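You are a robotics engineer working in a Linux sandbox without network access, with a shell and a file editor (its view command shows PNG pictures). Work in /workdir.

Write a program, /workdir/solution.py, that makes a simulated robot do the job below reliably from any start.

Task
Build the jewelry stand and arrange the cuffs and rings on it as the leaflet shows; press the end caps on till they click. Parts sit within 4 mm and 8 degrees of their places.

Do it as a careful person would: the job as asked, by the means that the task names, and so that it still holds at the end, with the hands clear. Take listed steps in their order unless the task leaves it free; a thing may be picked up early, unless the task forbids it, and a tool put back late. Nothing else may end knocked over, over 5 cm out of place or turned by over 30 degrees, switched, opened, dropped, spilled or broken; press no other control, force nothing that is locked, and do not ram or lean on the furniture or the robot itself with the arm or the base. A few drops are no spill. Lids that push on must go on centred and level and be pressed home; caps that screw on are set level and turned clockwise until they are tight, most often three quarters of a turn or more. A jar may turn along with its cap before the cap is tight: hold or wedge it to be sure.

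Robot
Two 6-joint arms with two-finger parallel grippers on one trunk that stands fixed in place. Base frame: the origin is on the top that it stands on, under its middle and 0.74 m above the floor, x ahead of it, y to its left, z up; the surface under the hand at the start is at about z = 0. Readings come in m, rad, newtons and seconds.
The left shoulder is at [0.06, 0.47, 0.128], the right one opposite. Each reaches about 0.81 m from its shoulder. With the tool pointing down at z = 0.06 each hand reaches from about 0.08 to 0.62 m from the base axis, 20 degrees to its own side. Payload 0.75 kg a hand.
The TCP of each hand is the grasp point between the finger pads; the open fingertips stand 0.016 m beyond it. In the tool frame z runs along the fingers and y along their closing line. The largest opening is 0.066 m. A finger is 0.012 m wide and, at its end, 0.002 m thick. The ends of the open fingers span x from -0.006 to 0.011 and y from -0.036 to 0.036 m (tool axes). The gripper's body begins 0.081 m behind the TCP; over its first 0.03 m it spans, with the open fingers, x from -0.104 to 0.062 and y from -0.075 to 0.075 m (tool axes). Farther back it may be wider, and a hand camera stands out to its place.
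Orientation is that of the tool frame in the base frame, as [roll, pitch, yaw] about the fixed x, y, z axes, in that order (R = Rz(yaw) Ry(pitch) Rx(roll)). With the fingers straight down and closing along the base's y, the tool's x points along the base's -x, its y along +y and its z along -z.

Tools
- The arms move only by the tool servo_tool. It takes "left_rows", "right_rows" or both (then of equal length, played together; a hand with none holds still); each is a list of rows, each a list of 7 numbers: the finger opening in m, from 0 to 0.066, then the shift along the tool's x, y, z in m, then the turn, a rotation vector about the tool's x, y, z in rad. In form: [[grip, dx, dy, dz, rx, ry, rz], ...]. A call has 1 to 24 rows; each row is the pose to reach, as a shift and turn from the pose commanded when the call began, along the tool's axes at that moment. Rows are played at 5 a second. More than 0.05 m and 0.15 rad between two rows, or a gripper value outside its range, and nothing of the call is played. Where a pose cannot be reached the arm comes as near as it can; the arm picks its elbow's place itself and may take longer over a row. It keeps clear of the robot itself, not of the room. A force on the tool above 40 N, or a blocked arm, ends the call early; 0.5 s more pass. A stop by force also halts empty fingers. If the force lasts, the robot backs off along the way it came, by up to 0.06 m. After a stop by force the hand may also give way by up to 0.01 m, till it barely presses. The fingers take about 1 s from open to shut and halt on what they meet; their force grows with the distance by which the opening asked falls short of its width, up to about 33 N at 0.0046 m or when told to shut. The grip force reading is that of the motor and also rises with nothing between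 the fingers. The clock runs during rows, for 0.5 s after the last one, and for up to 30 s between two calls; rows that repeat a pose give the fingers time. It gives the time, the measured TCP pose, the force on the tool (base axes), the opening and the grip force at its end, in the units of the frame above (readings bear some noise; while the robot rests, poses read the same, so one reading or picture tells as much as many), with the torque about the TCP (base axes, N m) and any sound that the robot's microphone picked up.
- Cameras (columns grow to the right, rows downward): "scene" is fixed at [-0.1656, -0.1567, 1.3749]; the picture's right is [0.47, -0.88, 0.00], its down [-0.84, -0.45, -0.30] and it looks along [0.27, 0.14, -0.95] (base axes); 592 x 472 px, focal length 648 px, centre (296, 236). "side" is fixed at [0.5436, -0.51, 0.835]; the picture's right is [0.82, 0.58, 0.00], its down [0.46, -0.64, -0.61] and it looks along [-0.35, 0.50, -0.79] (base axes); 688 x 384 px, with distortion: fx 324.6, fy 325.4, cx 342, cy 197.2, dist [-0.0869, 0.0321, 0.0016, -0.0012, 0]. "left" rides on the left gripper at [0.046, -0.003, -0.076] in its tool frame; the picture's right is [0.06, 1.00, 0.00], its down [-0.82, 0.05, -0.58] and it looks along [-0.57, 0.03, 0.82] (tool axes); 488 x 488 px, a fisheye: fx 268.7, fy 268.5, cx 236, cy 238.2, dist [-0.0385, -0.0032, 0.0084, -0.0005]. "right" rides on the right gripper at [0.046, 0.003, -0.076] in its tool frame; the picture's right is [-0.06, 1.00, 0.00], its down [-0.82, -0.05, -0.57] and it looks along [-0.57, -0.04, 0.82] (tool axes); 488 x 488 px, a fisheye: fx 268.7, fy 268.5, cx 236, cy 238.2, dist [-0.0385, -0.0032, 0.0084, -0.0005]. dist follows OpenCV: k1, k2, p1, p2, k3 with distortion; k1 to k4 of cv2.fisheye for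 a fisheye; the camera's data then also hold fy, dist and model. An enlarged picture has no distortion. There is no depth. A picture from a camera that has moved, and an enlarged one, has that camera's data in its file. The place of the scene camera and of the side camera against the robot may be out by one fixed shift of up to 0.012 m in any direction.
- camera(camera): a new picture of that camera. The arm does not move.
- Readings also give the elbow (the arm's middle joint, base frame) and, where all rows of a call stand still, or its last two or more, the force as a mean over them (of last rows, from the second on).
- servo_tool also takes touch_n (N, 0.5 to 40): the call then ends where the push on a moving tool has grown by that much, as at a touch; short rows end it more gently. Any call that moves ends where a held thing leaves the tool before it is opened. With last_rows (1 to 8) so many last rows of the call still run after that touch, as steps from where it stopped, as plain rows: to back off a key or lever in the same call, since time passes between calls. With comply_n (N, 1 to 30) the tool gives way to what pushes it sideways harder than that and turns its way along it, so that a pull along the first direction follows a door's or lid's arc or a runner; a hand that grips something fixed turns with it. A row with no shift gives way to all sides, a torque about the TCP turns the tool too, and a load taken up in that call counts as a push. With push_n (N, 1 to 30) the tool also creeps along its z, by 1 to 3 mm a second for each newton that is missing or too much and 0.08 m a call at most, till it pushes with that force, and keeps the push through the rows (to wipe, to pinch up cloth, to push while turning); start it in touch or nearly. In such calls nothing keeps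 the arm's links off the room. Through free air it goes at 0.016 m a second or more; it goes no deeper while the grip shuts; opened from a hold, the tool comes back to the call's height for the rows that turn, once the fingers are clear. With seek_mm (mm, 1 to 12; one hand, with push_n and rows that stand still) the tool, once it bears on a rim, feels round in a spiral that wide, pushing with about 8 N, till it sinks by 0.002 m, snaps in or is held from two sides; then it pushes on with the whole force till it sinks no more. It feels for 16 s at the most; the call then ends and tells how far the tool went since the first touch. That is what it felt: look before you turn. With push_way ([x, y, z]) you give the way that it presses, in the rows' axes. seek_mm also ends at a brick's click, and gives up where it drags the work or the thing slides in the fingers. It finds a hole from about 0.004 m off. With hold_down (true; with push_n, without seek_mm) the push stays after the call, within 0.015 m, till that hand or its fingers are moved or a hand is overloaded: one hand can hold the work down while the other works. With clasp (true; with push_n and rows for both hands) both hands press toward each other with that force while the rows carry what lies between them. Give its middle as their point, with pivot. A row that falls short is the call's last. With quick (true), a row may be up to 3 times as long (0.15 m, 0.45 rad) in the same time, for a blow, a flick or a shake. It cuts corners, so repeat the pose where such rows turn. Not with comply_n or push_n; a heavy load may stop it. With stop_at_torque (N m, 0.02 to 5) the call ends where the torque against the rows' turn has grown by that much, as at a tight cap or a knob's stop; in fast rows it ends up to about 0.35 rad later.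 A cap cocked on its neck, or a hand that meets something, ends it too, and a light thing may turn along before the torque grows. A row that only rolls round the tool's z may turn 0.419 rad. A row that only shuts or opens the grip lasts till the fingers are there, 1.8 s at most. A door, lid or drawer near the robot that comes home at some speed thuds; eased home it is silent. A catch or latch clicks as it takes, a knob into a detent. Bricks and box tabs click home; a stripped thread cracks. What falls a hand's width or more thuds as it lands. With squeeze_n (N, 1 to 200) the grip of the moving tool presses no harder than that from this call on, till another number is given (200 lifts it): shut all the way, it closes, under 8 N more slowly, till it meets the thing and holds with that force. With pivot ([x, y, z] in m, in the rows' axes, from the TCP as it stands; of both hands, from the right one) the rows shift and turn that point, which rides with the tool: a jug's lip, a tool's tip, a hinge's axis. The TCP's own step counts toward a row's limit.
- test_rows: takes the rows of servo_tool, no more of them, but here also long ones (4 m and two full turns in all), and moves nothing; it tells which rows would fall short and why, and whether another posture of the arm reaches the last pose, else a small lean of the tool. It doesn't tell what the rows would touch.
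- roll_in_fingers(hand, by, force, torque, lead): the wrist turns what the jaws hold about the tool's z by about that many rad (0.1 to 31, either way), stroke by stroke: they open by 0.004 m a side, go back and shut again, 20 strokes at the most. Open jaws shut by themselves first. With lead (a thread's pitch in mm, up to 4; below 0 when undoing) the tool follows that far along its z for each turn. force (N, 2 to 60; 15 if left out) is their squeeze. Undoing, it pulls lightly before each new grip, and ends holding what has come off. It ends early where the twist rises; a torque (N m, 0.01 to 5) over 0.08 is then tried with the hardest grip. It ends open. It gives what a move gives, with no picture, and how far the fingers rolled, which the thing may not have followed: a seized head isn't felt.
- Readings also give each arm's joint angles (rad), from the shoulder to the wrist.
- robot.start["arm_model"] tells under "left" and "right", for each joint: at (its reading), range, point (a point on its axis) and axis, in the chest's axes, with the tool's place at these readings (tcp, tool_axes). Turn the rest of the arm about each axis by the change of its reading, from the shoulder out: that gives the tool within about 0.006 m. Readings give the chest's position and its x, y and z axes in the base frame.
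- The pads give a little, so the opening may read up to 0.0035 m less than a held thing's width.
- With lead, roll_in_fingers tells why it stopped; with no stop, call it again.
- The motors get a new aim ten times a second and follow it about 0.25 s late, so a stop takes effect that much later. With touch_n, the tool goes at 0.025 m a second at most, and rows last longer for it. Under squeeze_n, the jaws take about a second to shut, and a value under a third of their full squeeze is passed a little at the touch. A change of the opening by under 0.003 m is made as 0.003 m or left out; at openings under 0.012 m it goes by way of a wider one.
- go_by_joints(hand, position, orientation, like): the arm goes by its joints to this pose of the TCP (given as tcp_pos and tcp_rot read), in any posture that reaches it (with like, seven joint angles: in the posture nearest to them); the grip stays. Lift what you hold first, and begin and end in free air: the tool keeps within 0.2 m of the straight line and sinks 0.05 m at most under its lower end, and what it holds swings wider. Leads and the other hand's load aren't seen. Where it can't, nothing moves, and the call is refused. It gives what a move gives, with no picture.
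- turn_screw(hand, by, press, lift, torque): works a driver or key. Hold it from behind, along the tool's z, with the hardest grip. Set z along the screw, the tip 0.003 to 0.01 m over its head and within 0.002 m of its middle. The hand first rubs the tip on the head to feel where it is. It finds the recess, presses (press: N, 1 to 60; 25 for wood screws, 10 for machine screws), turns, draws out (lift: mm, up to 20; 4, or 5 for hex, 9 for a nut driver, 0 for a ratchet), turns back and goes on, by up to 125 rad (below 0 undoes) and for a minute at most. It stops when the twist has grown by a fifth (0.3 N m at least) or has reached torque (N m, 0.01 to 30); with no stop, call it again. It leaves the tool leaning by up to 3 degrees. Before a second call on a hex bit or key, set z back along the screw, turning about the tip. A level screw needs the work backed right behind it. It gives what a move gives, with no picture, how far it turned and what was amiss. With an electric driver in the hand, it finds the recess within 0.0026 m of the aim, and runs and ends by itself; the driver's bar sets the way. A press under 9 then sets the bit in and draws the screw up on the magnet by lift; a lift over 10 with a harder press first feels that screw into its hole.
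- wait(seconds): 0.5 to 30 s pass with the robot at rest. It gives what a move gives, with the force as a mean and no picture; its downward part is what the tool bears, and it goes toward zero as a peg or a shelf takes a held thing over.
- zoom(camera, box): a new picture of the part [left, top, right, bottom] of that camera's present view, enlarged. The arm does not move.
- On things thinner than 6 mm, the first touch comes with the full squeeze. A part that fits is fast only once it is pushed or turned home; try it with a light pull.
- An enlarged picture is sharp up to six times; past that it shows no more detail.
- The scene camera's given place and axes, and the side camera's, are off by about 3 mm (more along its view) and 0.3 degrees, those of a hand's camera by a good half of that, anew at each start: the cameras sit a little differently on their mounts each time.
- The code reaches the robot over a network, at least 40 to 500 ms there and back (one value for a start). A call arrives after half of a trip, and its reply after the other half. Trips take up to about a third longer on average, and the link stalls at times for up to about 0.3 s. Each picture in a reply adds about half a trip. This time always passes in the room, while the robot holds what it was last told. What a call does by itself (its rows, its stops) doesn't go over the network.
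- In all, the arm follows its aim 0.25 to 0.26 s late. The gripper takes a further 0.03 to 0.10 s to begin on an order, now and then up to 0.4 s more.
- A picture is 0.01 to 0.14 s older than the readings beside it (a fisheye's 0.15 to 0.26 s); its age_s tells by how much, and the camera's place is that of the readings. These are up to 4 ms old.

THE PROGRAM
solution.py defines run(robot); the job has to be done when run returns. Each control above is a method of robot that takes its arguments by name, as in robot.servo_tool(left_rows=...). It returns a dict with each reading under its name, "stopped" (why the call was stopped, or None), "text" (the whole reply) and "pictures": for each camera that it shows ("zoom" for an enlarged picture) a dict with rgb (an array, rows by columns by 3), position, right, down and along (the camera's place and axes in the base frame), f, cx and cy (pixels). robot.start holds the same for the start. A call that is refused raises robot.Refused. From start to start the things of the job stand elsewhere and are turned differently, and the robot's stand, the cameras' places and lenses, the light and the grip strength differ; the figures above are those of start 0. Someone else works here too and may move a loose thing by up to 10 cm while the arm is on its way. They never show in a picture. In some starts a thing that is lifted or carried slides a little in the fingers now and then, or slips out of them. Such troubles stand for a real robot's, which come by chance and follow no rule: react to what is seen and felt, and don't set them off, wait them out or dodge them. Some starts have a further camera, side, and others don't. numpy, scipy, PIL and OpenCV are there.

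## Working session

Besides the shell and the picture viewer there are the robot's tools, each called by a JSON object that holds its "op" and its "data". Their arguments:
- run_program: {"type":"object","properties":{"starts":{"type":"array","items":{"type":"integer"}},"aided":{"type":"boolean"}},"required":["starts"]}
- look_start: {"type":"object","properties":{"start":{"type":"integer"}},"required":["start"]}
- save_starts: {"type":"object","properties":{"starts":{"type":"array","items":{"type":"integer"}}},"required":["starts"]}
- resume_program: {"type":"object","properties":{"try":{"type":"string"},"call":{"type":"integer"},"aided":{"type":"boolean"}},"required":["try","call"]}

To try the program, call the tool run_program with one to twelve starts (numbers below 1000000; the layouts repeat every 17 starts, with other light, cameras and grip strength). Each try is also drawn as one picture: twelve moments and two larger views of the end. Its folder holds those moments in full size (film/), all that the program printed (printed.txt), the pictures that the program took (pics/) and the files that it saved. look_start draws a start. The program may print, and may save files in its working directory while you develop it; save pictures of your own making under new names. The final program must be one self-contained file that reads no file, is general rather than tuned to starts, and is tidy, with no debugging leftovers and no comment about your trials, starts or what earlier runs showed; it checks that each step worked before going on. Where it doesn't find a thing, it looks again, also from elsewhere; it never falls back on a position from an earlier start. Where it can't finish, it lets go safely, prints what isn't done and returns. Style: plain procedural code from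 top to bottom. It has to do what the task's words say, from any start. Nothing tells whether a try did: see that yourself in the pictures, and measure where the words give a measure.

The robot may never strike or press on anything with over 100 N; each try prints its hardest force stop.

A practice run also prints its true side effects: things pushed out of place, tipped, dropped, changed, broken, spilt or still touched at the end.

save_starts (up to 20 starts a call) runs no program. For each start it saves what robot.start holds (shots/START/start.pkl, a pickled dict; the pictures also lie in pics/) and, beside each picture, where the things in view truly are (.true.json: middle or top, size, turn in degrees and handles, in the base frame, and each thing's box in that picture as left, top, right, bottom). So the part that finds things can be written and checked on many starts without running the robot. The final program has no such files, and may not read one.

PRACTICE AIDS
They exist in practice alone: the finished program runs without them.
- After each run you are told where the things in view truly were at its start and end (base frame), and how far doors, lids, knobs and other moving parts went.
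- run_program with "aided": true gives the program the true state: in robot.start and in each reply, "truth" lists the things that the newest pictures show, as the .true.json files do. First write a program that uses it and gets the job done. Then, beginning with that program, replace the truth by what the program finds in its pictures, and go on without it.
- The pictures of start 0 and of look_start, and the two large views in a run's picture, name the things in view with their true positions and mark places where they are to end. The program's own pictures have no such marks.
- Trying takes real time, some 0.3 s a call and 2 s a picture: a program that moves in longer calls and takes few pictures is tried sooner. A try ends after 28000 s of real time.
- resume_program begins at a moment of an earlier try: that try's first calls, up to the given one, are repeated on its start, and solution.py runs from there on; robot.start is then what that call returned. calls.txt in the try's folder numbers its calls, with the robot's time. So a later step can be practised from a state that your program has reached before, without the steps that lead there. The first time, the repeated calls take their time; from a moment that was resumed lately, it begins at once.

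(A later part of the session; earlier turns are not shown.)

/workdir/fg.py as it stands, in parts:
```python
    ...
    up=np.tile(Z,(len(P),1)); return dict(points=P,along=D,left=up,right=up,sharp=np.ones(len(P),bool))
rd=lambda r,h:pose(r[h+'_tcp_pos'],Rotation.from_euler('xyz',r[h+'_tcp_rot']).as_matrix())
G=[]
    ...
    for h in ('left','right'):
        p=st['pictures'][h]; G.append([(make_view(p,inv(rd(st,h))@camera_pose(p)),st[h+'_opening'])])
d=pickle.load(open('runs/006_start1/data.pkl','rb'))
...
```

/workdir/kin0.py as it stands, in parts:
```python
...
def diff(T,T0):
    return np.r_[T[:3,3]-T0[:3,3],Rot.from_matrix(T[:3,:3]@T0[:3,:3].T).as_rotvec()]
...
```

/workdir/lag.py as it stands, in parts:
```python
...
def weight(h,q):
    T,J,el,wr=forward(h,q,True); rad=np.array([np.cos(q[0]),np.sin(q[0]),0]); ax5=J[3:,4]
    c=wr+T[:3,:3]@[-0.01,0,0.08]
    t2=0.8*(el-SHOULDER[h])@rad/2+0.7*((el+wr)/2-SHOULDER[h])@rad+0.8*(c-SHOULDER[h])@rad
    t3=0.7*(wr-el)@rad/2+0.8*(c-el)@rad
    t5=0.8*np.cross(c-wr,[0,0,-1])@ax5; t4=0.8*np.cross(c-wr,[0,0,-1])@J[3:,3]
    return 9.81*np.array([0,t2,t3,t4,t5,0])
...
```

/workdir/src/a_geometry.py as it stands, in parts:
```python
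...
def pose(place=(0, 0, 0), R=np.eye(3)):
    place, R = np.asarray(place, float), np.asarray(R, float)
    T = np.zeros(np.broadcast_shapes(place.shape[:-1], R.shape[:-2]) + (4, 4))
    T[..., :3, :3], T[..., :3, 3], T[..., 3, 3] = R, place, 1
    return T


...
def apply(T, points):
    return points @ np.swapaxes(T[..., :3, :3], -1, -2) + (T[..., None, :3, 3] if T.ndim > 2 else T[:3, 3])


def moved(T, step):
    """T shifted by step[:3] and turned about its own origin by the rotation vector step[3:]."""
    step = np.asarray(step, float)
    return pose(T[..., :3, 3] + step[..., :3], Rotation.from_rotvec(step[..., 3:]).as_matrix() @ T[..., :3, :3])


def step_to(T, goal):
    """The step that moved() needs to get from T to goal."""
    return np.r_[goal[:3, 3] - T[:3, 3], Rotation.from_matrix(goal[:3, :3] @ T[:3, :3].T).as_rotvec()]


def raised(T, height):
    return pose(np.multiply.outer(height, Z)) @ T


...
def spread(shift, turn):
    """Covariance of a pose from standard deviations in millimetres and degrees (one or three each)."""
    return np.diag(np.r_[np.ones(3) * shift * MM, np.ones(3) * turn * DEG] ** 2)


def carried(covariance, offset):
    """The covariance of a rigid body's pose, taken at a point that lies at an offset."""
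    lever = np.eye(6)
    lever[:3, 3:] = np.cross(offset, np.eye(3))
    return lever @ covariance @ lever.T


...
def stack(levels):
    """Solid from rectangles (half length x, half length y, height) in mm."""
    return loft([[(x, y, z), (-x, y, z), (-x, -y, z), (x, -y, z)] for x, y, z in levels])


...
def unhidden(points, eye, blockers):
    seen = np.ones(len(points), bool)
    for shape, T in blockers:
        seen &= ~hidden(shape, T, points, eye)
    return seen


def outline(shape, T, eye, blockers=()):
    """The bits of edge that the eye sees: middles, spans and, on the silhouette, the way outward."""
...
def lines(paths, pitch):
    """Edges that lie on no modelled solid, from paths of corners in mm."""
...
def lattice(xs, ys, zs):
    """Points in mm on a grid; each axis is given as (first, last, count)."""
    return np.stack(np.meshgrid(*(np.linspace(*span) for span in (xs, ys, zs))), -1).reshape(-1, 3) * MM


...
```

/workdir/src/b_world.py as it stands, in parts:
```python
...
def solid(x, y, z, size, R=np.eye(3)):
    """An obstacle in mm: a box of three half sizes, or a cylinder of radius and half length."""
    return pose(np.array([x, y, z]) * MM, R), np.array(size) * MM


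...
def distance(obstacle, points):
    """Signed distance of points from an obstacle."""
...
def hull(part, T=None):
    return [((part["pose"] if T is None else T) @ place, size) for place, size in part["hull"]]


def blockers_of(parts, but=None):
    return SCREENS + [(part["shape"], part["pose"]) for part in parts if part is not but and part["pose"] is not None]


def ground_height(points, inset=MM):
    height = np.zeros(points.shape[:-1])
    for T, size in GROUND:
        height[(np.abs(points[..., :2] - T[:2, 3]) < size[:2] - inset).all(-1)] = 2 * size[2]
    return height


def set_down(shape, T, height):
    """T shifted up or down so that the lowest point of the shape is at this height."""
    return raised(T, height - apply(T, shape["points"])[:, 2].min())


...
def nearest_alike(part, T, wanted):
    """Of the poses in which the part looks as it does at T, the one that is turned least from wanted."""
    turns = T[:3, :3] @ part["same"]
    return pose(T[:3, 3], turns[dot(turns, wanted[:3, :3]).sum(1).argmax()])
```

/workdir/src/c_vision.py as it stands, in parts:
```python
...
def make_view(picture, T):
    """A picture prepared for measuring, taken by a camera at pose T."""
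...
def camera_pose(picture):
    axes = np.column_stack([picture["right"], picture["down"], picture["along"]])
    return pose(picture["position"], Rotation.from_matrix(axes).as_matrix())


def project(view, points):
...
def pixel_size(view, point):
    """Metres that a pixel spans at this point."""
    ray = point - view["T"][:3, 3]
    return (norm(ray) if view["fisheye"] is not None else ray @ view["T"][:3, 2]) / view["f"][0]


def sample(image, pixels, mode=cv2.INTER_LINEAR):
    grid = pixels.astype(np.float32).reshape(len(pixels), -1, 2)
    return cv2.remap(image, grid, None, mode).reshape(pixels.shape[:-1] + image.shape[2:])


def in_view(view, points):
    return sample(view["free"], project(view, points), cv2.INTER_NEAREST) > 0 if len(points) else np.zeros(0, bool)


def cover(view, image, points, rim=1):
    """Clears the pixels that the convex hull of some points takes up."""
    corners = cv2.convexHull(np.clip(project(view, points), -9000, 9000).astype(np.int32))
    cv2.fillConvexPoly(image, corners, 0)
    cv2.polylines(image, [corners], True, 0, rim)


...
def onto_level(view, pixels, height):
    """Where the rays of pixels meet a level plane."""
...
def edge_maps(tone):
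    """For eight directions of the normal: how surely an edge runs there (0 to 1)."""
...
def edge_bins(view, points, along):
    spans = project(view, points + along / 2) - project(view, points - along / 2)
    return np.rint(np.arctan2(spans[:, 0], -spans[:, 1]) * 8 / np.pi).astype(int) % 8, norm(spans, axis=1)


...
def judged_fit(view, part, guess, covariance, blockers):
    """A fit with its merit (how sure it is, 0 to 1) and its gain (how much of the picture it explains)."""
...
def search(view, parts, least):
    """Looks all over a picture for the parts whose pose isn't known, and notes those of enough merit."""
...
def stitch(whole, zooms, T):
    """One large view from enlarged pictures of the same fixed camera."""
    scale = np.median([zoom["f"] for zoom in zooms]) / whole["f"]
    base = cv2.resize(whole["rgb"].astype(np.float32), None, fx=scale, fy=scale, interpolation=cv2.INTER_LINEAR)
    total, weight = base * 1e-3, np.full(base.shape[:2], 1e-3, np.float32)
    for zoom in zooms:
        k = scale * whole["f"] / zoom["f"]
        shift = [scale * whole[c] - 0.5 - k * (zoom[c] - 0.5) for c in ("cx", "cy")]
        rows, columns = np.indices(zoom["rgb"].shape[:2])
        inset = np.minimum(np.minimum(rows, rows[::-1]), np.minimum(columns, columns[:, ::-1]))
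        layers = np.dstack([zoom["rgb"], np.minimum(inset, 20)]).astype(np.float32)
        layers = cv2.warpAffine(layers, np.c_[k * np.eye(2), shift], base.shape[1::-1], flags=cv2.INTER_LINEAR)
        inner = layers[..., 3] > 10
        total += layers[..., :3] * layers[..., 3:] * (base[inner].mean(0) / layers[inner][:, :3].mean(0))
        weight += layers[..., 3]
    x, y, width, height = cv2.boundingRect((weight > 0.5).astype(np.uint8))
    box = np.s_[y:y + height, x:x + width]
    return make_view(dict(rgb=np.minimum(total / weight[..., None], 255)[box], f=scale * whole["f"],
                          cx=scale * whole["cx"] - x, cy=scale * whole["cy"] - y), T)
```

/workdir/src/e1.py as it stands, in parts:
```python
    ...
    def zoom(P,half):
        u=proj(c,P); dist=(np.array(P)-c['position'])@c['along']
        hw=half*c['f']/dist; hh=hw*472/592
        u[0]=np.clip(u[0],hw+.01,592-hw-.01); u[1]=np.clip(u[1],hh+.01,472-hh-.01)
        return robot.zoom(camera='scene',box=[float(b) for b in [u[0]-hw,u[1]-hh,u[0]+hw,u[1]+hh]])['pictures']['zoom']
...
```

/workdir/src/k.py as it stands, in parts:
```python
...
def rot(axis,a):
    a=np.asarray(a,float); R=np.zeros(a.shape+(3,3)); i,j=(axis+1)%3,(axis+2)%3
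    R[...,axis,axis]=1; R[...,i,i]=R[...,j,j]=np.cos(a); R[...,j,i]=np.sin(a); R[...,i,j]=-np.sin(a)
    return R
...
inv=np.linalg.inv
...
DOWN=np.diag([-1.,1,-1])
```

```bash
cd /workdir; cat > src/d_arm.py <<'E'


# --------------------------------------------------------------------------------------- the arms

class Setback(Exception):
    """A step went wrong in a way that calls for a new look and a new try."""


SHOULDERS = dict(left=at(60, 470, 128), right=at(60, -470, 128))
READING_SIGNS = dict(left=np.array([-1, 1, 1, -1, 1, -1]), right=np.ones(6))
UPPER_ARM, FOREARM, HAND = np.array([0.05955, 0, 0.3]), 0.3, 0.1997
LOWEST, HIGHEST = np.array([-3.0, -1.7, 0.42, -3.0, 0.14, -3.0]), np.array([3.0, 1.19, 3.05, 3.0, 2.17, 3.0])
WIDE_OPEN = 66 * MM

# How a joint trails its command: by a sag and, against its way, by a band of friction. Both are
# given at no load (rad) and for each N m. STILL is the least change that a reading shows for sure.
SAG = np.array([(0, -2.5, 0, 0, 2, 0), (0, -2.1, -3.2, -8, -8, 0)]) * 1e-3
BAND = np.array([(5.5, 4, 9, 2, 4, 5), (0, 1.1, 0, 0, 0, 0)]) * 1e-3
STILL = np.array([0.7, 0.7, 0.9, 2, 1.5, 3]) * 1e-3
STIFFNESS = np.array([43, 265, 227, 10, 37, 10])

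# What parts the true tool from the one that is read: the shoulder's pose, the joints' zeros, their
# give under load, and a rest that holds only near one posture.
USUAL_LOAD = np.array([0, 6, 3.5, 0, 0, 0])
REST = spread(0.9, 0.2)
ERRORS = np.diag(np.r_[np.array([9, 9, 3, 5, 5, 8, 15, 15, 40, 45, 45, 45, 0.1, 2, 15, 20, 20, 10]) ** 2 * 1e-6,
                       np.diag(REST)])

# The hand in the tool's frame: the finger on the +y side when shut, and the body.
FINGER = np.concatenate([
    lattice(*[[np.interp(-z, (-15.35, 35, 60, 81), bound) for bound in bounds] + [count] for bounds, count in (
        (((-1.5, -19, -25, -19), (8.2, 18, 26, 19)), 3 + (z < -5)), (((0, 5, 7.5, 7.5), (2.3, 26, 27, 30)), 2))],
            (z, z, 1)) for z in (15.35, 11, 5, -3, -13, -25, -40, -60)])
FINGER_EDGES = [[(-2.2, 0.2, 13.45), (-19.8, 5.1, -35.3)], [(-0.1, 0, 15.35), (6.7, 0, 15.35)],
                [(8.5, 2.9, 13.85), (14.35, 15.15, -14.85)]]
BODY = np.r_[lattice((-22, 22, 3), (-75, 75, 9), (-111, -78, 2)), lattice((35, 62, 2), (-14, 14, 3), (-100, -66, 2)),
             lattice((-104, -45, 4), (-24, 24, 3), (-150, -81, 3)), lattice((-32, 32, 2), (-35, 35, 3), (-200, -130, 3))]
BALL = np.r_[np.eye(3), -np.eye(3)]
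TIPS = np.array([3.3, 0, 15.35]) * MM


def chain(q):
    """The joints' axes, a point on each, and the tool's pose, in the shoulder's frame."""
    R, axes = np.eye(3), []
    for joint, axis in enumerate((2, 1, 1, 2, 1, 2)):
        R = R @ rot(axis, q[..., joint])
        axes.append(R[..., axis])
        if joint == 1:
            elbow = R @ UPPER_ARM
    wrist = elbow + FOREARM * axes[3]
    points = np.stack([0 * elbow, 0 * elbow, elbow, wrist, wrist, wrist], -2)
    return np.stack(axes, -2), points, pose(wrist + HAND * axes[5], R)


def arm_angles(outward, upward):
    """Shoulder and elbow angles that put the wrist at this place; NaN where it is out of reach."""
    length, offset = norm(UPPER_ARM), np.arctan2(UPPER_ARM[0], UPPER_ARM[2])
    cosine = (outward ** 2 + upward ** 2 - length ** 2 - FOREARM ** 2) / (2 * length * FOREARM)
    bend = np.arccos(np.where(np.abs(cosine) < 1, cosine, np.nan))
    lean = np.arctan2(outward, upward) - np.arctan2(FOREARM * np.sin(bend), length + FOREARM * np.cos(bend))
    return lean - offset, bend + offset


def inverse(T):
    """Joint angles for a tool pose in the shoulder's frame."""
    wrist = T[..., :3, 3] - HAND * T[..., :3, 2]
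    waist = np.arctan2(wrist[..., 1], wrist[..., 0])
    shoulder, elbow = arm_angles(np.hypot(wrist[..., 0], wrist[..., 1]), wrist[..., 2])
    R = np.swapaxes(rot(2, waist) @ rot(1, shoulder + elbow), -1, -2) @ T[..., :3, :3]
    return np.stack([waist, shoulder, elbow, np.arctan2(R[..., 1, 2], R[..., 0, 2]),
                     np.arccos(np.clip(R[..., 2, 2], -1, 1)), np.arctan2(R[..., 2, 1], -R[..., 2, 0])], -1)


def loads(q):
    """The torques of the arm's own weight."""
    axes, points, T = chain(q)
    elbow, wrist = points[..., 2, :], points[..., 3, :]
    masses = (0.8, elbow / 2, 2), (0.7, (elbow + wrist) / 2, 3), (0.8, wrist + T[..., :3, :3] @ [-0.01, 0, 0.08], 6)
    return sum(dot(axes, np.cross(centre[..., None, :] - points, -9.81 * mass * Z)) * (np.arange(6) < joints)
               for mass, centre, joints in masses)


def true_tool(arm, q=None, errors=None):
    """Where the tool truly is at a reading of the joints."""
    q, e = arm["q"] if q is None else q, arm["errors"] if errors is None else errors
    q = q + e[..., 6:12] + e[..., 12:18] * (loads(q) - USUAL_LOAD)
    return moved(moved(arm["shoulder"], e[..., :6]) @ chain(q)[2], e[..., 18:])


def joints_for(arm, T):
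    """The reading of the joints at which the tool truly is at T."""
    e = arm["errors"]
    q = inverse(inv(moved(arm["shoulder"], e[:6])) @ moved(T, -e[18:])) - e[6:12]
    return q - e[12:18] * (loads(q) - USUAL_LOAD)


def fingers(opening):
    finger = FINGER + Y * opening / 2
    return finger, finger * [1, -1, 1]


def links(arm, q):
    """Points round the forearm."""
    points = chain(q + arm["errors"][6:12])[1]
    line = points[..., 2:3, :] + np.linspace(0, 1, 5)[:, None] * (points[..., 3:4, :] - points[..., 2:3, :])
    around = (line[..., None, :] + 42 * MM * BALL).reshape(q.shape[:-1] + (-1, 3))
    return apply(moved(arm["shoulder"], arm["errors"][:6]), around)


def note(arm, reply):
    """Keeps the readings of a reply."""
    hand = arm["hand"]
    T = pose(reply[hand + "_tcp_pos"], Rotation.from_euler("xyz", reply[hand + "_tcp_rot"]).as_matrix())
    arm.update(reading=T, q=inverse(inv(SHOULDERS[hand]) @ T), opening=reply[hand + "_opening"])
    return reply


def go_by_joints(arm, q):
    """Moves freely to a command of the joints; after it, the commanded pose is known for sure."""
    T = SHOULDERS[arm["hand"]] @ chain(q)[2]
    note(arm, arm["robot"].go_by_joints(hand=arm["hand"], position=T[:3, 3].tolist(),
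                                        orientation=Rotation.from_matrix(T[:3, :3]).as_euler("xyz").tolist(),
                                        like=np.insert(q * READING_SIGNS[arm["hand"]], 2, 0).tolist()))
    arm.update(command=q, adrift=False)


def in_rows(corners, shift, turn):
    """Joint angles along a path of corners, so close that the tool keeps to these steps."""
    rows = []
    for a, b in zip(corners[:-1], corners[1:]):
        T = chain(np.linspace(a, b, 5))[2]
        turns = Rotation.from_matrix(T[1:, :3, :3] @ np.swapaxes(T[:-1, :3, :3], 1, 2)).magnitude()
        count = 4 * max(norm(np.diff(T[:, :3, 3], axis=0), axis=1).max() / shift, turns.max() / turn)
        rows += list(np.linspace(a, b, int(count) + 2)[1:])
    return np.array(rows)


def play(arm, commands):
    """Sends joint commands as rows; gives what the replies say."""
    commands, said = in_rows([arm["command"], *commands], 46 * MM, 0.14), ""
    for batch in np.array_split(commands, 1 + (len(commands) - 1) // 24):
        steps = inv(chain(arm["command"])[2]) @ chain(batch)[2]
        rows = np.c_[np.full(len(batch), arm["grip"]), steps[:, :3, 3], Rotation.from_matrix(steps[:, :3, :3]).as_rotvec()]
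        reply = note(arm, arm["robot"].servo_tool(**{arm["hand"] + "_rows": rows.tolist()}))
        arm["command"], said = batch[-1], said + reply["text"]
        if reply["stopped"]:
            arm.update(command=at_rest(arm, arm["q"]), adrift=True)
            raise Setback(f"the {arm['hand']} arm was stopped: {reply['stopped']}")
    return said


def set_grip(arm, opening):
    arm["grip"] = float(np.clip(opening, 0, WIDE_OPEN))
    play(arm, [arm["command"]] * 2)


def at_rest(arm, q):
    """The command that holds the joints at q, in the middle of their bands of friction."""
    return q + SAG[0] + SAG[1] * loads(q) + arm["sag"]


def friction(arm, q):
    return (BAND[0] + BAND[1] * np.abs(loads(q))) * arm["band"]


def drive(arm, path, learn=True):
    """Runs through readings of the joints, one a row, and leads each joint by its sag and friction."""
    if not ((path > LOWEST - 0.03) & (path < HIGHEST + 0.03)).all():
        raise Setback("a pose is out of reach")
    ways = np.clip((path - np.r_[[arm["q"]] * 3, path][:-3]) / STILL, -1, 1)
    leading = at_rest(arm, path) + ways * friction(arm, path)
    play(arm, [*leading, leading[-1], at_rest(arm, path[-1])])
    miss = path[-1] - arm["q"]
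    if learn and np.abs(miss).max() > 0.03:
        arm["adrift"] = True
    elif learn:
        arm["sag"] = arm["sag"] + 0.35 * miss
        arm["band"] = np.clip(arm["band"] + 0.2 * miss * ways[-1] / friction(arm, path[-1]), 0.4, 2.5)


def glide(arm, T, learn=True):
    """Moves the tool in a straight line, and eases off at the end."""
    now = true_tool(arm)
    step = step_to(now, T)
    count = int(max(norm(step[:3]) / (9 * MM), norm(step[3:]) / 0.05)) + 1
    path = joints_for(arm, moved(now, np.sin(np.linspace(0, np.pi / 2, count + 1))[1:, None] * step))
    drive(arm, arm["q"] + (path - arm["q"] + np.pi) % (2 * np.pi) - np.pi, learn)


def align(arm, T, focus, across, upward):
    """Brings the tool to T, till a point that rides with it is within these distances of its place."""
    for _ in range(7):
        miss = apply(true_tool(arm), focus) - apply(T, focus)
        if norm(miss[:2]) < across and abs(miss[2]) < upward and norm(step_to(true_tool(arm), T)[3:]) < DEG:
            break
        glide(arm, T)
E
cat > src/e_plan.py <<'E'


# --------------------------------------------------------------------------------------- planning

HOVER, MARGIN = 22 * MM, 9 * MM


def obstacles_of(cell, but=None):
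    return cell["fixed"] + [obstacle for part in cell["parts"] if part is not but and part["pose"] is not None
                            for obstacle in hull(part)]


def gaps(arm, q, T, opening, obstacles, load=np.zeros((0, 3))):
    """Least distances of postures from each obstacle; they count for less the farther from the tips."""
    hand = np.concatenate([*fingers(opening), BODY, load])
    points = np.concatenate([apply(T, hand), links(arm, q)], -2)
    scales = np.r_[1 + np.maximum(TIPS[2] - hand[:, 2], 0) / (70 * MM), np.full(points.shape[-2] - len(hand), 4)]
    squares, result = dot(points, points), []
    for obstacle in obstacles:
        centre, distances = obstacle[0][:3, 3], np.full(points.shape[:-1], np.inf)
        near = squares - 2 * points @ centre + centre @ centre < (norm(obstacle[1]) + 50 * MM) ** 2
        distances[near] = distance(obstacle, points[near])
        result.append((distances / scales).min(-1))
    return np.stack(result, -1)


def strain(q):
    """Cost of a posture: it grows near the joints' limits and as the arm stretches."""
    room = np.nan_to_num(np.minimum(q - LOWEST, HIGHEST - q))
    cost = ((np.array([0.1, 0.1, 0.3, 0.1, 0.2, 0.15]) / np.maximum(room, 1e-6)) ** 2).sum(-1) + 0.1 * q[..., 3] ** 2
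    return np.where(room.min(-1) > 0.08, cost, np.inf)


def lifted(q, height, pull=0.0):
    """The posture q with the tool at least at this height over the table, and drawn in by pull."""
    _, points, T = chain(q)
    upward = points[3, 2] + max(0, height - T[2, 3] - SHOULDERS["left"][2, 3])
    outward = min(norm(points[3, :2]) - pull, np.sqrt(max(0.58, norm(points[3])) ** 2 - upward ** 2))
    shoulder, elbow = arm_angles(outward, upward)
    return np.r_[q[0], shoulder, elbow, q[3], np.clip(q[4] + q[1] + q[2] - shoulder - elbow, 0.25, 2.1), q[5]]


def travel(arm, goal):
    """Goes to a posture by the shortest route that keeps well clear of everything."""
    if arm["adrift"]:
        arm["sag"] = np.zeros(6)
        go_by_joints(arm, at_rest(arm, arm["q"]))
    part = arm["held"]
    load = apply(part["in hand"], part["shape"]["skin"]) if part else np.zeros((0, 3))
    obstacles, routes = [solid(0, 0, 0, (900, 900, 50))] + obstacles_of(arm["cell"], part), []
    for height in (0.0, 0.12, 0.16, 0.2, 0.25, 0.32):
        a, b = lifted(arm["q"], height), lifted(goal, height)
        for pull in (0, 0.07, 0.16):
            corners = np.array([arm["q"], a, lifted((a + b) / 2, height, pull), b, goal])
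            if ((corners > LOWEST - 0.03) & (corners < HIGHEST + 0.03)).all():
                path = in_rows(corners, 26 * MM, 0.11)
                gap = gaps(arm, path, true_tool(arm, path), arm["opening"], obstacles, load)
                if gap[:, 1:].min() > 0:
                    routes.append((len(path) + (np.maximum(24 * MM - gap, 0) ** 2).sum() / (7 * MM) ** 2, path))
    if not routes:
        raise Setback("no free route")
    path = np.r_[[arm["q"]], min(routes, key=lambda route: route[0])[1]]
    last = len(path) - 1
    times = np.unique(np.clip(np.r_[0.3, np.arange(0.8, last - 1), last - 0.9, last - 0.4, last - 0.1, last], 0.1, last))
    drive(arm, np.stack([np.interp(times, np.arange(last + 1), joint) for joint in path.T], 1))


def parking(arm):
    return inverse(pose((0.22, 0, 0.2), DOWN))


def park(arm):
    if np.abs(arm["q"] - parking(arm)).max() > 0.1:
        travel(arm, parking(arm))


def grasps_of(kind):
    """The ways to hold a kind of part: the tool's poses in the part's frame, the widths, and the costs."""
    grasps = []
    for axis, width, height, depths in kind["holds"]:
        for rank, depth in enumerate(depths):
            for pitch in np.arange(-180, 180, 10) * DEG:
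                for half in HALF_TURN:
                    R = rot(2, np.pi / 2 * (axis == "x")) @ rot(1, pitch) @ DOWN @ half
                    grasps.append((pose(Z * height * MM - R @ (TIPS - Z * depth * MM), R), width * MM, 0.8 * rank))
    return [np.array(column) for column in zip(*grasps)]


def clearing_height(part, T, tools):
    """How far tools must rise till their tips are above the part at T."""
    top = apply(T, part["shape"]["points"])[:, 2].max()
    return top + 5 * MM - (tools[..., 2, :3] @ TIPS + tools[..., 2, 3]) + 5 * MM * np.abs(tools[..., 2, 0])


def grasp_costs(arm, part, T, entry, wanted):
    """For each wanted grasp of the part at T: the cost of coming down to it, and the best tool pose."""
    poses, widths, _ = part["grasps"]
    tools = T @ pose(R=part["same"]) @ poses[:, None]
    tilts = np.arccos(np.clip(-tools[..., 2, 2], -1, 1))
    index = np.nonzero(wanted[:, None] & (tilts < 63 * DEG) & (np.abs(tools[..., 2, 1]) < 0.65))
    costs = np.full(tilts.shape, np.inf)
    if len(index[0]):
        heights = np.maximum(clearing_height(part, T, tools[index]), entry + 4 * MM) + HOVER
        stops = raised(tools[index][:, None], heights[:, None] * [0, 0.15, 0.4, 1])
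        q = joints_for(arm, stops.reshape(-1, 4, 4)).reshape(-1, 4, 6)
        cost = (strain(q[:, 0]) + strain(q[:, 3])) / 2 + (tilts[index] / (40 * DEG)) ** 2 + 9 * tools[index][:, 2, 1] ** 2
        cost[np.abs(q[:, 0] - q[:, 3]).max(1) > 1] = np.inf
        obstacles = obstacles_of(arm["cell"], part) + hull(part, T)
        for width in np.unique(widths):
            rows = np.flatnonzero((cost < 12) & (widths[index[0]] == width))
            for batch in np.array_split(rows, 1 + len(rows) // 200):
                gap = gaps(arm, q[batch], stops[batch], min(width + MARGIN, WIDE_OPEN), obstacles).min(1)
                cost[batch] += np.where(gap > 0.5 * MM, (1.6 * MM / gap) ** 2, np.inf).sum(-1)
        costs[index] = np.where(cost < 12, cost, np.inf)
    return costs.min(1), tools[np.arange(len(tools)), costs.argmin(1)]


def best_move(arm, part, taking, target):
    """The cheapest way for an arm to bring a part to a target, given the costs of taking it."""
    putting = grasp_costs(arm, part, target["pose"], target["entry"], np.isfinite(taking[0]))
    costs = taking[0] + putting[0] + part["grasps"][2]
    best = costs.argmin()
    return dict(cost=costs[best], arm=arm, part=part, target=target, take=taking[1][best], put=putting[1][best],
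                width=part["grasps"][1][best])


def free_spots(cell, part):
    """Level places with room for the part, those that both arms reach best first."""
    spots = apply(cell["base"], lattice((130, 300, 18), (-250, 250, 51), (0, 0, 1)))
    spots[:, 2] = ground_height(spots) + 8 * MM
    walls = [(T, size * [1, 1, 20]) for T, size in GROUND] + obstacles_of(cell, part)[len(GROUND) + 1:]
    room = np.min([np.abs(distance(wall, spots)) for wall in walls], 0) - part["shape"]["radius"]
    costs = norm((spots - cell["base"][:3, 3] - [0.2, 0, 0])[:, :2], axis=1) + 4 * np.maximum(35 * MM - room, 0)
    chosen = []
    for spot in spots[np.argsort(costs)]:
        if len(chosen) < 3 and spot[2] < 20 * MM and all(norm(spot - other) > 60 * MM for other in chosen):
            chosen.append(spot)
    return chosen


def resting_places(cell, part):
    """Targets on the table where the part can be put down, in all the ways that it can lie."""
    for spot in free_spots(cell, part):
        for R, turn, _ in sorted(part["lies"], key=lambda lie: -lie[0][2, 2]):
            for heading in np.arange(0, turn, 45) * DEG:
                T = set_down(part["shape"], pose(spot, rot(2, heading) @ R), ground_height(spot))
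                yield dict(pose=T, entry=0.0, parents=[], seat=False)


def plan(cell, parts, seat):
    """The next move toward a seat: straight there if that is easy, else to a place where it gets easier."""
    arms, every = cell["arms"], np.ones(len(parts[0]["grasps"][0]), bool)
    takings = [(arm, part, grasp_costs(arm, part, part["pose"], 0, every)) for part in parts for arm in arms]
    best = min((best_move(*taking, seat) for taking in takings), key=lambda move: move["cost"])
    if best["cost"] > 10:
        _, part, _ = min(takings, key=lambda taking: taking[2][0].min())
        takings = [taking for taking in takings if taking[1] is part]
        puttings = [(arm, part, grasp_costs(arm, part, seat["pose"], seat["entry"], every)) for arm in arms]
        for target in resting_places(cell, part):
            move = min((best_move(*taking, target) for taking in takings), key=lambda move: move["cost"])
            if move["cost"] + 5 < best["cost"]:
                onward = min(best_move(*putting, target)["cost"] for putting in puttings)
                move["cost"] += 2 + min(onward, 40 - 10 * nearest_alike(part, target["pose"], seat["pose"])[2, 2])
                best = min(best, move, key=lambda move: move["cost"])
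            if best["cost"] < 13:
                break
    if not np.isfinite(best["cost"]):
        raise Setback(f"no way to take the {parts[0]['name']}")
    return best


def vantages(arm, point, range_):
    """Postures from which the hand's camera sees a point from about this far, all round the tool's axis."""
    outward = np.arctan2(*(point - arm["shoulder"][:3, 3])[1::-1])
    R = rot(2, outward) @ rot(1, -np.array([5, 20, 35])[:, None] * DEG) @ ROUND[::2] @ DOWN
    T = pose(point - R @ [-0.3 * range_, 0, range_], R).reshape(-1, 4, 4)
    q = joints_for(arm, T)
    q, T = q[strain(q) < 2], T[strain(q) < 2]
    q = q[gaps(arm, q, T, WIDE_OPEN, obstacles_of(arm["cell"])).min(1) > 20 * MM]
    return q[np.argsort(q[:, 5])]
E
cat > src/f_look.py <<'E'


# ---------------------------------------------------------------------------------------- looking

def keep_to_work_area(cell, view):
    """Leaves out what a view shows beyond the free part of the table, and the arms."""
    pixels = np.indices(view["free"][::8, ::8].shape).transpose(1, 2, 0)[..., ::-1] * 8 + 4
    places = onto_level(view, pixels, 15 * MM)
    x, y, _ = np.moveaxis(apply(inv(cell["base"]), places), -1, 0)
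    inside = (x > -0.06) & (places[..., 0] < 0.23) & (np.abs(y) < 0.58) & (np.hypot(x, y) > 0.05)
    inside &= np.hypot(x - 0.06, np.abs(y) - 0.47) > 0.11
    inside &= unhidden(places.reshape(-1, 3), view["T"][:3, 3], SCREENS[-1:]).reshape(inside.shape)
    rows, columns = view["free"].shape
    view["free"] &= np.kron(inside, np.ones((8, 8), bool))[:rows, :columns]
    if view["fisheye"] is None:
        for arm in cell["arms"]:
            cover(view, view["free"], links(arm, arm["q"]))
            cover(view, view["free"], apply(true_tool(arm), np.r_[BODY, FINGER]))


def locate_plate(cell):
    """Finds the plate in the scene camera's picture; that gives the places of camera and robot."""
    picture = cell["robot"].camera(camera="scene")["pictures"]["scene"]
    view = make_view(picture, camera_pose(picture))
    maps, points = edge_maps(np.sqrt(view["rgb"] + 10)), FIXTURE["points"][::3]
    trials = []
    for yaw in (0, -4, 4, -8, 8):
        shifts = lattice((230, 470, 81), (-150, 150, 101), (0, 0, 1))
        T = at(350, 0, 0, yaw)
        bins, _ = edge_bins(view, apply(T, points), FIXTURE["along"][::3] @ T[:3, :3].T)
        pixels = project(view, points @ T[:3, :3].T + shifts[:, None])
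        scores = sum(sample(maps[k], pixels[:, bins == k]).sum(1) for k in np.unique(bins))
        trials.append(fit(view, FIXTURE, pose(shifts[scores.argmax()], T[:3, :3]), spread((5, 5, 9), (0.4, 0.4, 2))))
    best = max(trials, key=lambda trial: trial["support"])
    if best["support"] < 0.3:
        raise Setback("the plate isn't in sight")
    T = best["pose"]
    cell["scene"] = inv(T) @ view["T"]
    cell["base"] = inv(pose(T[:3, 3] * [1, 1, 0], rot(2, np.arctan2(T[1, 0], T[0, 0]))))
    for arm in cell["arms"]:
        arm["shoulder"] = cell["base"] @ SHOULDERS[arm["hand"]]
    fixed = [solid(0, 0, 15, (50, 15)), solid(-40, 0, 300, (28, 300), rot(1, -8 * DEG)),
             solid(60, 470, 60, (105, 60)), solid(60, -470, 60, (105, 60)),
             solid(830, 0, 300, (100, 900, 600)), solid(300, 750, 300, (900, 100, 600))]
    cell["fixed"] = [solid(0, 0, -100, (900, 900, 100)), *GROUND, (LEAFLET, np.array([12, 215, 175]) * MM)]
    cell["fixed"] += [(cell["base"] @ T, size) for T, size in fixed]


def scene_view(cell):
    """A sharp view of the work area from the scene camera."""
    robot = cell["robot"]
    whole = robot.camera(camera="scene")["pictures"]["scene"]
    view = make_view(whole, cell["scene"])
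    keep_to_work_area(cell, view)
    box = np.array(cv2.boundingRect(view["free"]), float)
    size = np.array(view["free"].shape[::-1]) * 0.75 * MM / pixel_size(view, np.zeros(3))
    counts = np.ceil((box[2:] - size) / (0.92 * size)).astype(int) + 1
    zooms = []
    for left in np.linspace(box[0], box[0] + box[2] - size[0], counts[0]):
        for top in np.linspace(box[1], box[1] + box[3] - size[1], counts[1]):
            if view["free"][int(top):int(top + size[1]), int(left):int(left + size[0])].mean() > 0.03:
                corners = [left, top, left + size[0], top + size[1]]
                zooms.append(robot.zoom(camera="scene", box=[float(c) for c in corners])["pictures"]["zoom"])
    view = stitch(whole, zooms, cell["scene"])
    result = fit(view, FIXTURE, np.eye(4), spread((1.5, 1.5, 4), 0.3), blockers_of(cell["parts"]))
    if result["support"] > 0.3:
        cell["scene"] = view["T"] = inv(result["pose"]) @ view["T"]
    keep_to_work_area(cell, view)
    return dict(view, doubt=spread(0.5, 0.05))


def refit(view, part, parts, guess, slack):
    """Fits a part whose pose is known but for its slack and the doubt about the camera."""
    return judged_fit(view, part, guess, slack + carried(view["doubt"], guess[:3, 3]), blockers_of(parts, part))


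def forget(part):
    part.update(pose=None, seat=None)


def survey(cell):
    """Parks the arms, checks each known part in the scene camera's picture, and looks for the others."""
    for arm in cell["arms"]:
        park(arm)
    view, parts = scene_view(cell), cell["parts"]
    for part in [part for part in parts if part["pose"] is not None]:
        result = refit(view, part, parts, part["pose"], part["slack"])
        if result["support"] < 0.35 and result["length"] > 2 * part["shape"]["radius"]:
            forget(part)
    search(view, parts, 0.22)


def finger_edges(opening):
    return lines([[(x, side * (y + opening / 2 / MM), z) for x, y, z in path]
                  for path in FINGER_EDGES for side in (1, -1)], 2)


def calibrate_mount(arm):
    """Finds the camera's true place on the hand from the fingers in its picture."""
    covariance, hand = spread(1.7, 0.25), arm["hand"]
    for opening in (WIDE_OPEN, 40 * MM, 18 * MM):
        set_grip(arm, opening)
        picture = note(arm, arm["robot"].camera(camera=hand))["pictures"][hand]
        arm.setdefault("mount", inv(arm["reading"]) @ camera_pose(picture))
        result = fit(make_view(picture, arm["mount"]), finger_edges(arm["opening"]), np.eye(4), covariance)
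        if result["support"] > 0.5:
            arm["mount"], covariance = inv(result["pose"]) @ arm["mount"], result["covariance"] + spread(0.3, 0.03)
    arm["grip"] = WIDE_OPEN


def landmarks(view, centre, parts, blockers):
    """The visible edges of the fixture and of some parts, as one shape with its origin at centre."""
    eye = view["T"][:3, 3]
    edges = [outline(FIXTURE, np.eye(4), eye, blockers)]
    edges += [outline(part["shape"], part["pose"], eye, [other for other in blockers if other[1] is not part["pose"]])
              for part in parts if in_view(view, part["pose"][None, :3, 3])[0]]
    points, along, _ = (np.concatenate(column) for column in zip(*edges))
    near = norm(points - eye, axis=1) < 0.45
    return dict(points=points[near] - centre, along=along[near])


def look(arm, but=None):
    """Takes a picture with the hand's camera, and learns from the landmarks in it where the hand truly is."""
    hand, held, parts = arm["hand"], arm["held"], arm["cell"]["parts"]
    picture = note(arm, arm["robot"].camera(camera=hand))["pictures"][hand]
    keep = np.r_[np.ones(18), np.full(6, np.exp(-norm(arm["q"] - arm["last look"]) / 0.5))]
    errors = arm["errors"] * keep
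    doubt = arm["doubt"] * np.outer(keep, keep) + ERRORS * (1 - keep ** 2) + 0.03 * ERRORS * (keep < 1)
    tool = true_tool(arm, errors=errors)
    H = np.array([step_to(tool, T) for T in true_tool(arm, errors=errors + 1e-5 * np.eye(24))]).T / 1e-5
    view = make_view(picture, tool @ arm["mount"])
    for points in (*fingers(arm["opening"]), lattice((-22, 24, 2), (-75, 75, 9), (-81, -69, 2))):
        cover(view, view["free"], apply(tool, points), 5)
    blockers = blockers_of(parts) + ([(held["shape"], tool @ held["in hand"])] if held else [])
    marks = landmarks(view, tool[:3, 3], [p for p in parts if p["pose"] is not None and p is not but], blockers)
    prior = H @ doubt @ H.T
    tries = 4 if np.trace(prior[3:, 3:]) > DEG ** 2 else 1
    result = max((fit(view, marks, pose(tool[:3, 3]), prior) for _ in range(tries)), key=lambda r: r["support"])
    view["located"] = result["support"] > 0.4 and result["length"] > 0.1
    if view["located"]:
        seen = pose(tool[:3, 3]) @ inv(result["pose"]) @ tool
        gain = doubt @ H.T @ inv(prior)
        errors = errors + gain @ step_to(tool, seen)
        errors[18:] += step_to(true_tool(arm, errors=errors), seen)
        doubt = doubt - gain @ (prior - result["covariance"]) @ gain.T
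        tool = seen
    arm.update({"errors": errors, "doubt": (doubt + doubt.T) / 2, "last look": arm["q"]})
    return dict(view, T=tool @ arm["mount"], tool=tool, doubt=carried(H @ doubt @ H.T, -tool[:3, 3]))


def calibrate(arm):
    """Looks at the plate from several sides, and at the arm's own side of the table."""
    calibrate_mount(arm)
    side = np.sign(SHOULDERS[arm["hand"]][1, 3])
    located = 0
    for x, y, share in ((-40, 60, 0.5), (-20, 20, 0.1), (-60, 0, 0.9), (-130, 260, 0.5), (-40, 100, 0.3), (0, 60, 0.7)):
        postures = vantages(arm, np.array([x, side * y, 20]) * MM, 0.19)
        if len(postures) and located < 4:
            travel(arm, postures[int(share * len(postures))])
            located += look(arm)["located"]
    park(arm)
    if located < 2:
        raise Setback(f"the {arm['hand']} hand's camera doesn't find the plate")


def hunt(cell, is_found):
    """Looks for missing parts with the hands' cameras, all over the table, till is_found() says so."""
    for arm in cell["arms"]:
        side = np.sign(SHOULDERS[arm["hand"]][1, 3])
        for x, y in ((430, 330), (400, 140), (260, 300), (250, 80), (100, 220), (300, 480)):
            postures = vantages(arm, apply(cell["base"], np.array([x, side * y, 10]) * MM), 0.18)
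            if len(postures) and not is_found():
                travel(arm, postures[strain(postures).argmin()])
                view = look(arm)
                keep_to_work_area(cell, view)
                search(view, cell["parts"], 0.33)
        park(arm)
E
cat > src/g_job.py <<'E'


# ---------------------------------------------------------------------------------------- the job

SEATED = spread((0.8, 0.8, 0.3), (0.6, 0.6, 2))
IN_HAND = spread((2, 0.5, 2), (2.5, 5, 1.5))


def sight(arm, part):
    """Measures a part that lies under the hand; forgets it if it isn't there."""
    view, parts = look(arm, part), arm["cell"]["parts"]
    for widening in (0, 1):
        result = refit(view, part, parts, part["pose"], part["slack"] + widening * spread((3, 3, 1), (3, 3, 5)))
        if result["support"] > 0.5 and result["weakest"] > 0.25:
            part["pose"] = result["pose"]
            return
    part["ruled out"].append(part["pose"][:3, 3])
    forget(part)
    raise Setback(f"the {part['name']} isn't where it was")


def take(move):
    """Comes down on a part, grips it and lifts it."""
    arm, part = move["arm"], move["part"]
    grasp = inv(part["pose"]) @ move["take"]
    height = clearing_height(part, part["pose"], move["take"])
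    arm["grip"] = min(move["width"] + MARGIN, WIDE_OPEN)
    travel(arm, joints_for(arm, raised(move["take"], height + HOVER)))
    sight(arm, part)
    align(arm, raised(part["pose"] @ grasp, height), TIPS, 1.2 * MM, 2 * MM)
    sight(arm, part)
    align(arm, raised(part["pose"] @ grasp, height), TIPS, 0.8 * MM, 2 * MM)
    glide(arm, raised(part["pose"] @ grasp, 3 * MM))
    align(arm, part["pose"] @ grasp, TIPS, 0.9 * MM, 0.6 * MM)
    part["in hand"] = inv(true_tool(arm)) @ part["pose"]
    set_grip(arm, 0)
    forget(part)
    if not -5 * MM < arm["opening"] - move["width"] < 3 * MM:
        raise Setback(f"the fingers missed the {part['name']}")
    arm["held"] = part
    glide(arm, raised(true_tool(arm), height + HOVER), learn=False)


def aim(arm, target, near):
    """Measures the held part and what it goes onto; gives the tool's pose that puts the one on the other."""
    part, parts, view = arm["held"], arm["cell"]["parts"], look(arm)
    turn = np.kron(np.eye(2), view["tool"][:3, :3])
    guess = view["tool"] @ part["in hand"]
    slack = turn @ carried(IN_HAND, part["in hand"][:3, 3] - TIPS) @ turn.T
    result = max((fit(view, part["shape"], guess, slack * widening, blockers_of(parts)) for widening in (1, 6)),
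                 key=lambda result: result["support"])
    if result["support"] < 0.4:
        raise Setback(f"the {part['name']} isn't seen in the hand")
    part["in hand"] = inv(view["tool"]) @ result["pose"]
    goal = target["pose"].copy()
    for seat in target["parents"]:
        parent = seat["part"]
        result = refit(view, parent, [*parts, dict(part, pose=view["tool"] @ part["in hand"])], parent["pose"], SEATED)
        if result["support"] > 0.4:
            parent["pose"] = result["pose"]
        shift = nearest_alike(parent, parent["pose"], seat["pose"]) @ inv(seat["pose"])
        point = np.r_[seat["pose"][:2, 3], goal[2, 3]]
        goal[:2, 3] += (apply(shift, point) - point)[:2] / len(target["parents"])
        if part["kind"] == "cap":
            goal[:3, :3] = rot(2, np.arctan2(shift[1, 0], shift[0, 0])) @ goal[:3, :3]
    return nearest_alike(part, goal, near @ part["in hand"]) @ inv(part["in hand"])


def lower(arm, T, entry):
    """Lowers the tool onto T in small steps till it is held up; gives its height over T."""
    wanted = height = true_tool(arm)[2, 3] - T[2, 3]
    while wanted > -3 * MM:
        step = 2.5 * MM if wanted > entry - 5 * MM else np.clip(wanted - MM, 2.5 * MM, 12 * MM)
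        wanted, before = wanted - step, height
        glide(arm, raised(T, wanted), learn=wanted > entry + MM)
        height = true_tool(arm)[2, 3] - T[2, 3]
        if height > wanted + 3.5 * MM and before - height < 0.5 * step:
            break
    return height


def press_home(arm):
    """Pushes straight down, harder and harder, till it clicks; gives whether it did."""
    q, start, clicked = arm["q"], true_tool(arm), False
    axes, points, T = chain(q)
    give = dot(axes, np.cross(T[:3, 3] - points, -Z)) / STIFFNESS
    for push in np.arange(4, 37, 3):
        clicked = "click" in play(arm, [at_rest(arm, q) + give * push + np.sign(give) * friction(arm, q) / 2] * 2)
        if clicked:
            break
    play(arm, np.linspace(arm["command"], at_rest(arm, arm["q"]), 4)[1:])
    return clicked


def let_go(arm):
    """Opens the fingers a little and lifts them clear of the part."""
    part, tool = arm["held"], true_tool(arm)
    part.update({"pose": tool @ part["in hand"], "slack": spread(2, 3), "ruled out": []})
    arm["held"] = None
    set_grip(arm, arm["opening"] + MARGIN + MM)
    glide(arm, raised(tool, clearing_height(part, part["pose"], tool) + HOVER / 2), learn=False)


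def put(move):
    """Carries the held part to its target, sets it in, lets go and checks how it sits."""
    arm, part, target, T = move["arm"], move["part"], move["target"], move["put"]
    entry = target["entry"]
    travel(arm, joints_for(arm, raised(T, entry + 4 * MM + HOVER)))
    T = aim(arm, target, T)
    for attempt in range(5):
        focus = part["in hand"] @ inv(T @ part["in hand"]) @ np.r_[target["pose"][:2, 3], 0, 1]
        focus = apply(inv(T), np.r_[target["pose"][:2, 3], apply(target["pose"], part["shape"]["points"])[:, 2].min()])
        align(arm, raised(T, entry + 5 * MM), focus, 1.2 * MM, 1.5 * MM)
        T = aim(arm, target, T)
        align(arm, raised(T, entry + 3.5 * MM), focus, 0.45 * MM, 1.5 * MM)
        if lower(arm, T, entry) < max(0.45 * entry if entry < 20 * MM else 0, 3.5 * MM):
            break
        T = aim(arm, target, T)
        glide(arm, raised(T, entry + 5 * MM), learn=False)
    else:
        raise Setback(f"the {part['name']} doesn't go in")
    clicked = part["kind"] != "cap" or not target["seat"] or press_home(arm)
    let_go(arm)
    sight(arm, part)
    miss = step_to(nearest_alike(part, part["pose"], target["pose"]), target["pose"])
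    if target["seat"] and clicked and norm(miss[:3]) < 4 * MM and norm(miss[3:5]) < 8 * DEG:
        part.update(seat=target, slack=SEATED)
        target["part"] = part


def recover(cell):
    """Gets the hands empty and clear after a setback."""
    for arm in cell["arms"]:
        if arm["held"] and arm["opening"] > 5 * MM:
            let_go(arm)
        arm["held"] = None
        if true_tool(arm)[2, 3] < 0.17:
            set_grip(arm, max(arm["grip"], arm["opening"] + MARGIN, 20 * MM))
            drive(arm, np.linspace(arm["q"], lifted(arm["q"], true_tool(arm)[2, 3] + 0.06), 6)[1:], learn=False)


def is_filled(seat):
    return seat["part"] is not None and seat["part"]["seat"] is seat


def loose_parts(cell, name):
    return [part for part in cell["parts"] if part["name"] == name and part["pose"] is not None and not part["seat"]]


def fill(cell, seat):
    """Makes one move toward filling a seat."""
    name = seat["name"]
    if not loose_parts(cell, name):
        survey(cell)
    if not loose_parts(cell, name):
        hunt(cell, lambda: loose_parts(cell, name))
    if not loose_parts(cell, name):
        for part in cell["parts"]:
            part["ruled out"] = []
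        raise Setback(f"no {name} is in sight")
    move = plan(cell, loose_parts(cell, name), seat)
    for arm in cell["arms"]:
        if arm is not move["arm"]:
            park(arm)
    take(move)
    put(move)


def set_up(robot):
    """Parks the arms and gives the record of the cell: arms, parts and seats."""
    cell = dict(robot=robot, arms=[], parts=[], seats=[])
    for hand in SHOULDERS:
        arm = {"robot": robot, "cell": cell, "hand": hand, "grip": WIDE_OPEN, "held": None, "sag": np.zeros(6),
               "band": np.ones(6), "errors": np.zeros(24), "doubt": ERRORS, "last look": np.zeros(6)}
        go_by_joints(arm, at_rest(arm, parking(arm)))
        cell["arms"].append(arm)
    grasps = {name: grasps_of(kind) for name, kind in KINDS.items()}
    for name in PARTS:
        colour, kind = name.split()
        cell["parts"].append({**KINDS[kind], "name": name, "kind": kind, "colour": colour, "grasps": grasps[kind],
                              "pose": None, "seat": None, "ruled out": []})
    for name, T, entry, parents in STEPS:
        cell["seats"].append(dict(name=name, pose=T, entry=entry * MM, seat=True, part=None,
                                  parents=[cell["seats"][k] for k in parents]))
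    return cell


def run(robot):
    cell = set_up(robot)
    locate_plate(cell)
    survey(cell)
    for arm in cell["arms"]:
        calibrate(arm)
    hunt(cell, lambda: all(part["pose"] is not None for part in cell["parts"]))
    for seat in cell["seats"]:
        for _ in range(4):
            try:
                fill(cell, seat)
            except Setback as setback:
                print("Setback:", setback)
                recover(cell)
            if is_filled(seat):
                break
    survey(cell)
    print("Not done:", [seat["name"] for seat in cell["seats"] if not is_filled(seat)])
E
python3 - <<'E'
s=open('/workdir/src/g_job.py').read()
s=s.replace('''        focus = part["in hand"] @ inv(T @ part["in hand"]) @ np.r_[target["pose"][:2, 3], 0, 1]\n''','')
open('/workdir/src/g_job.py','w').write(s)
E
```

```text
(no output)
```

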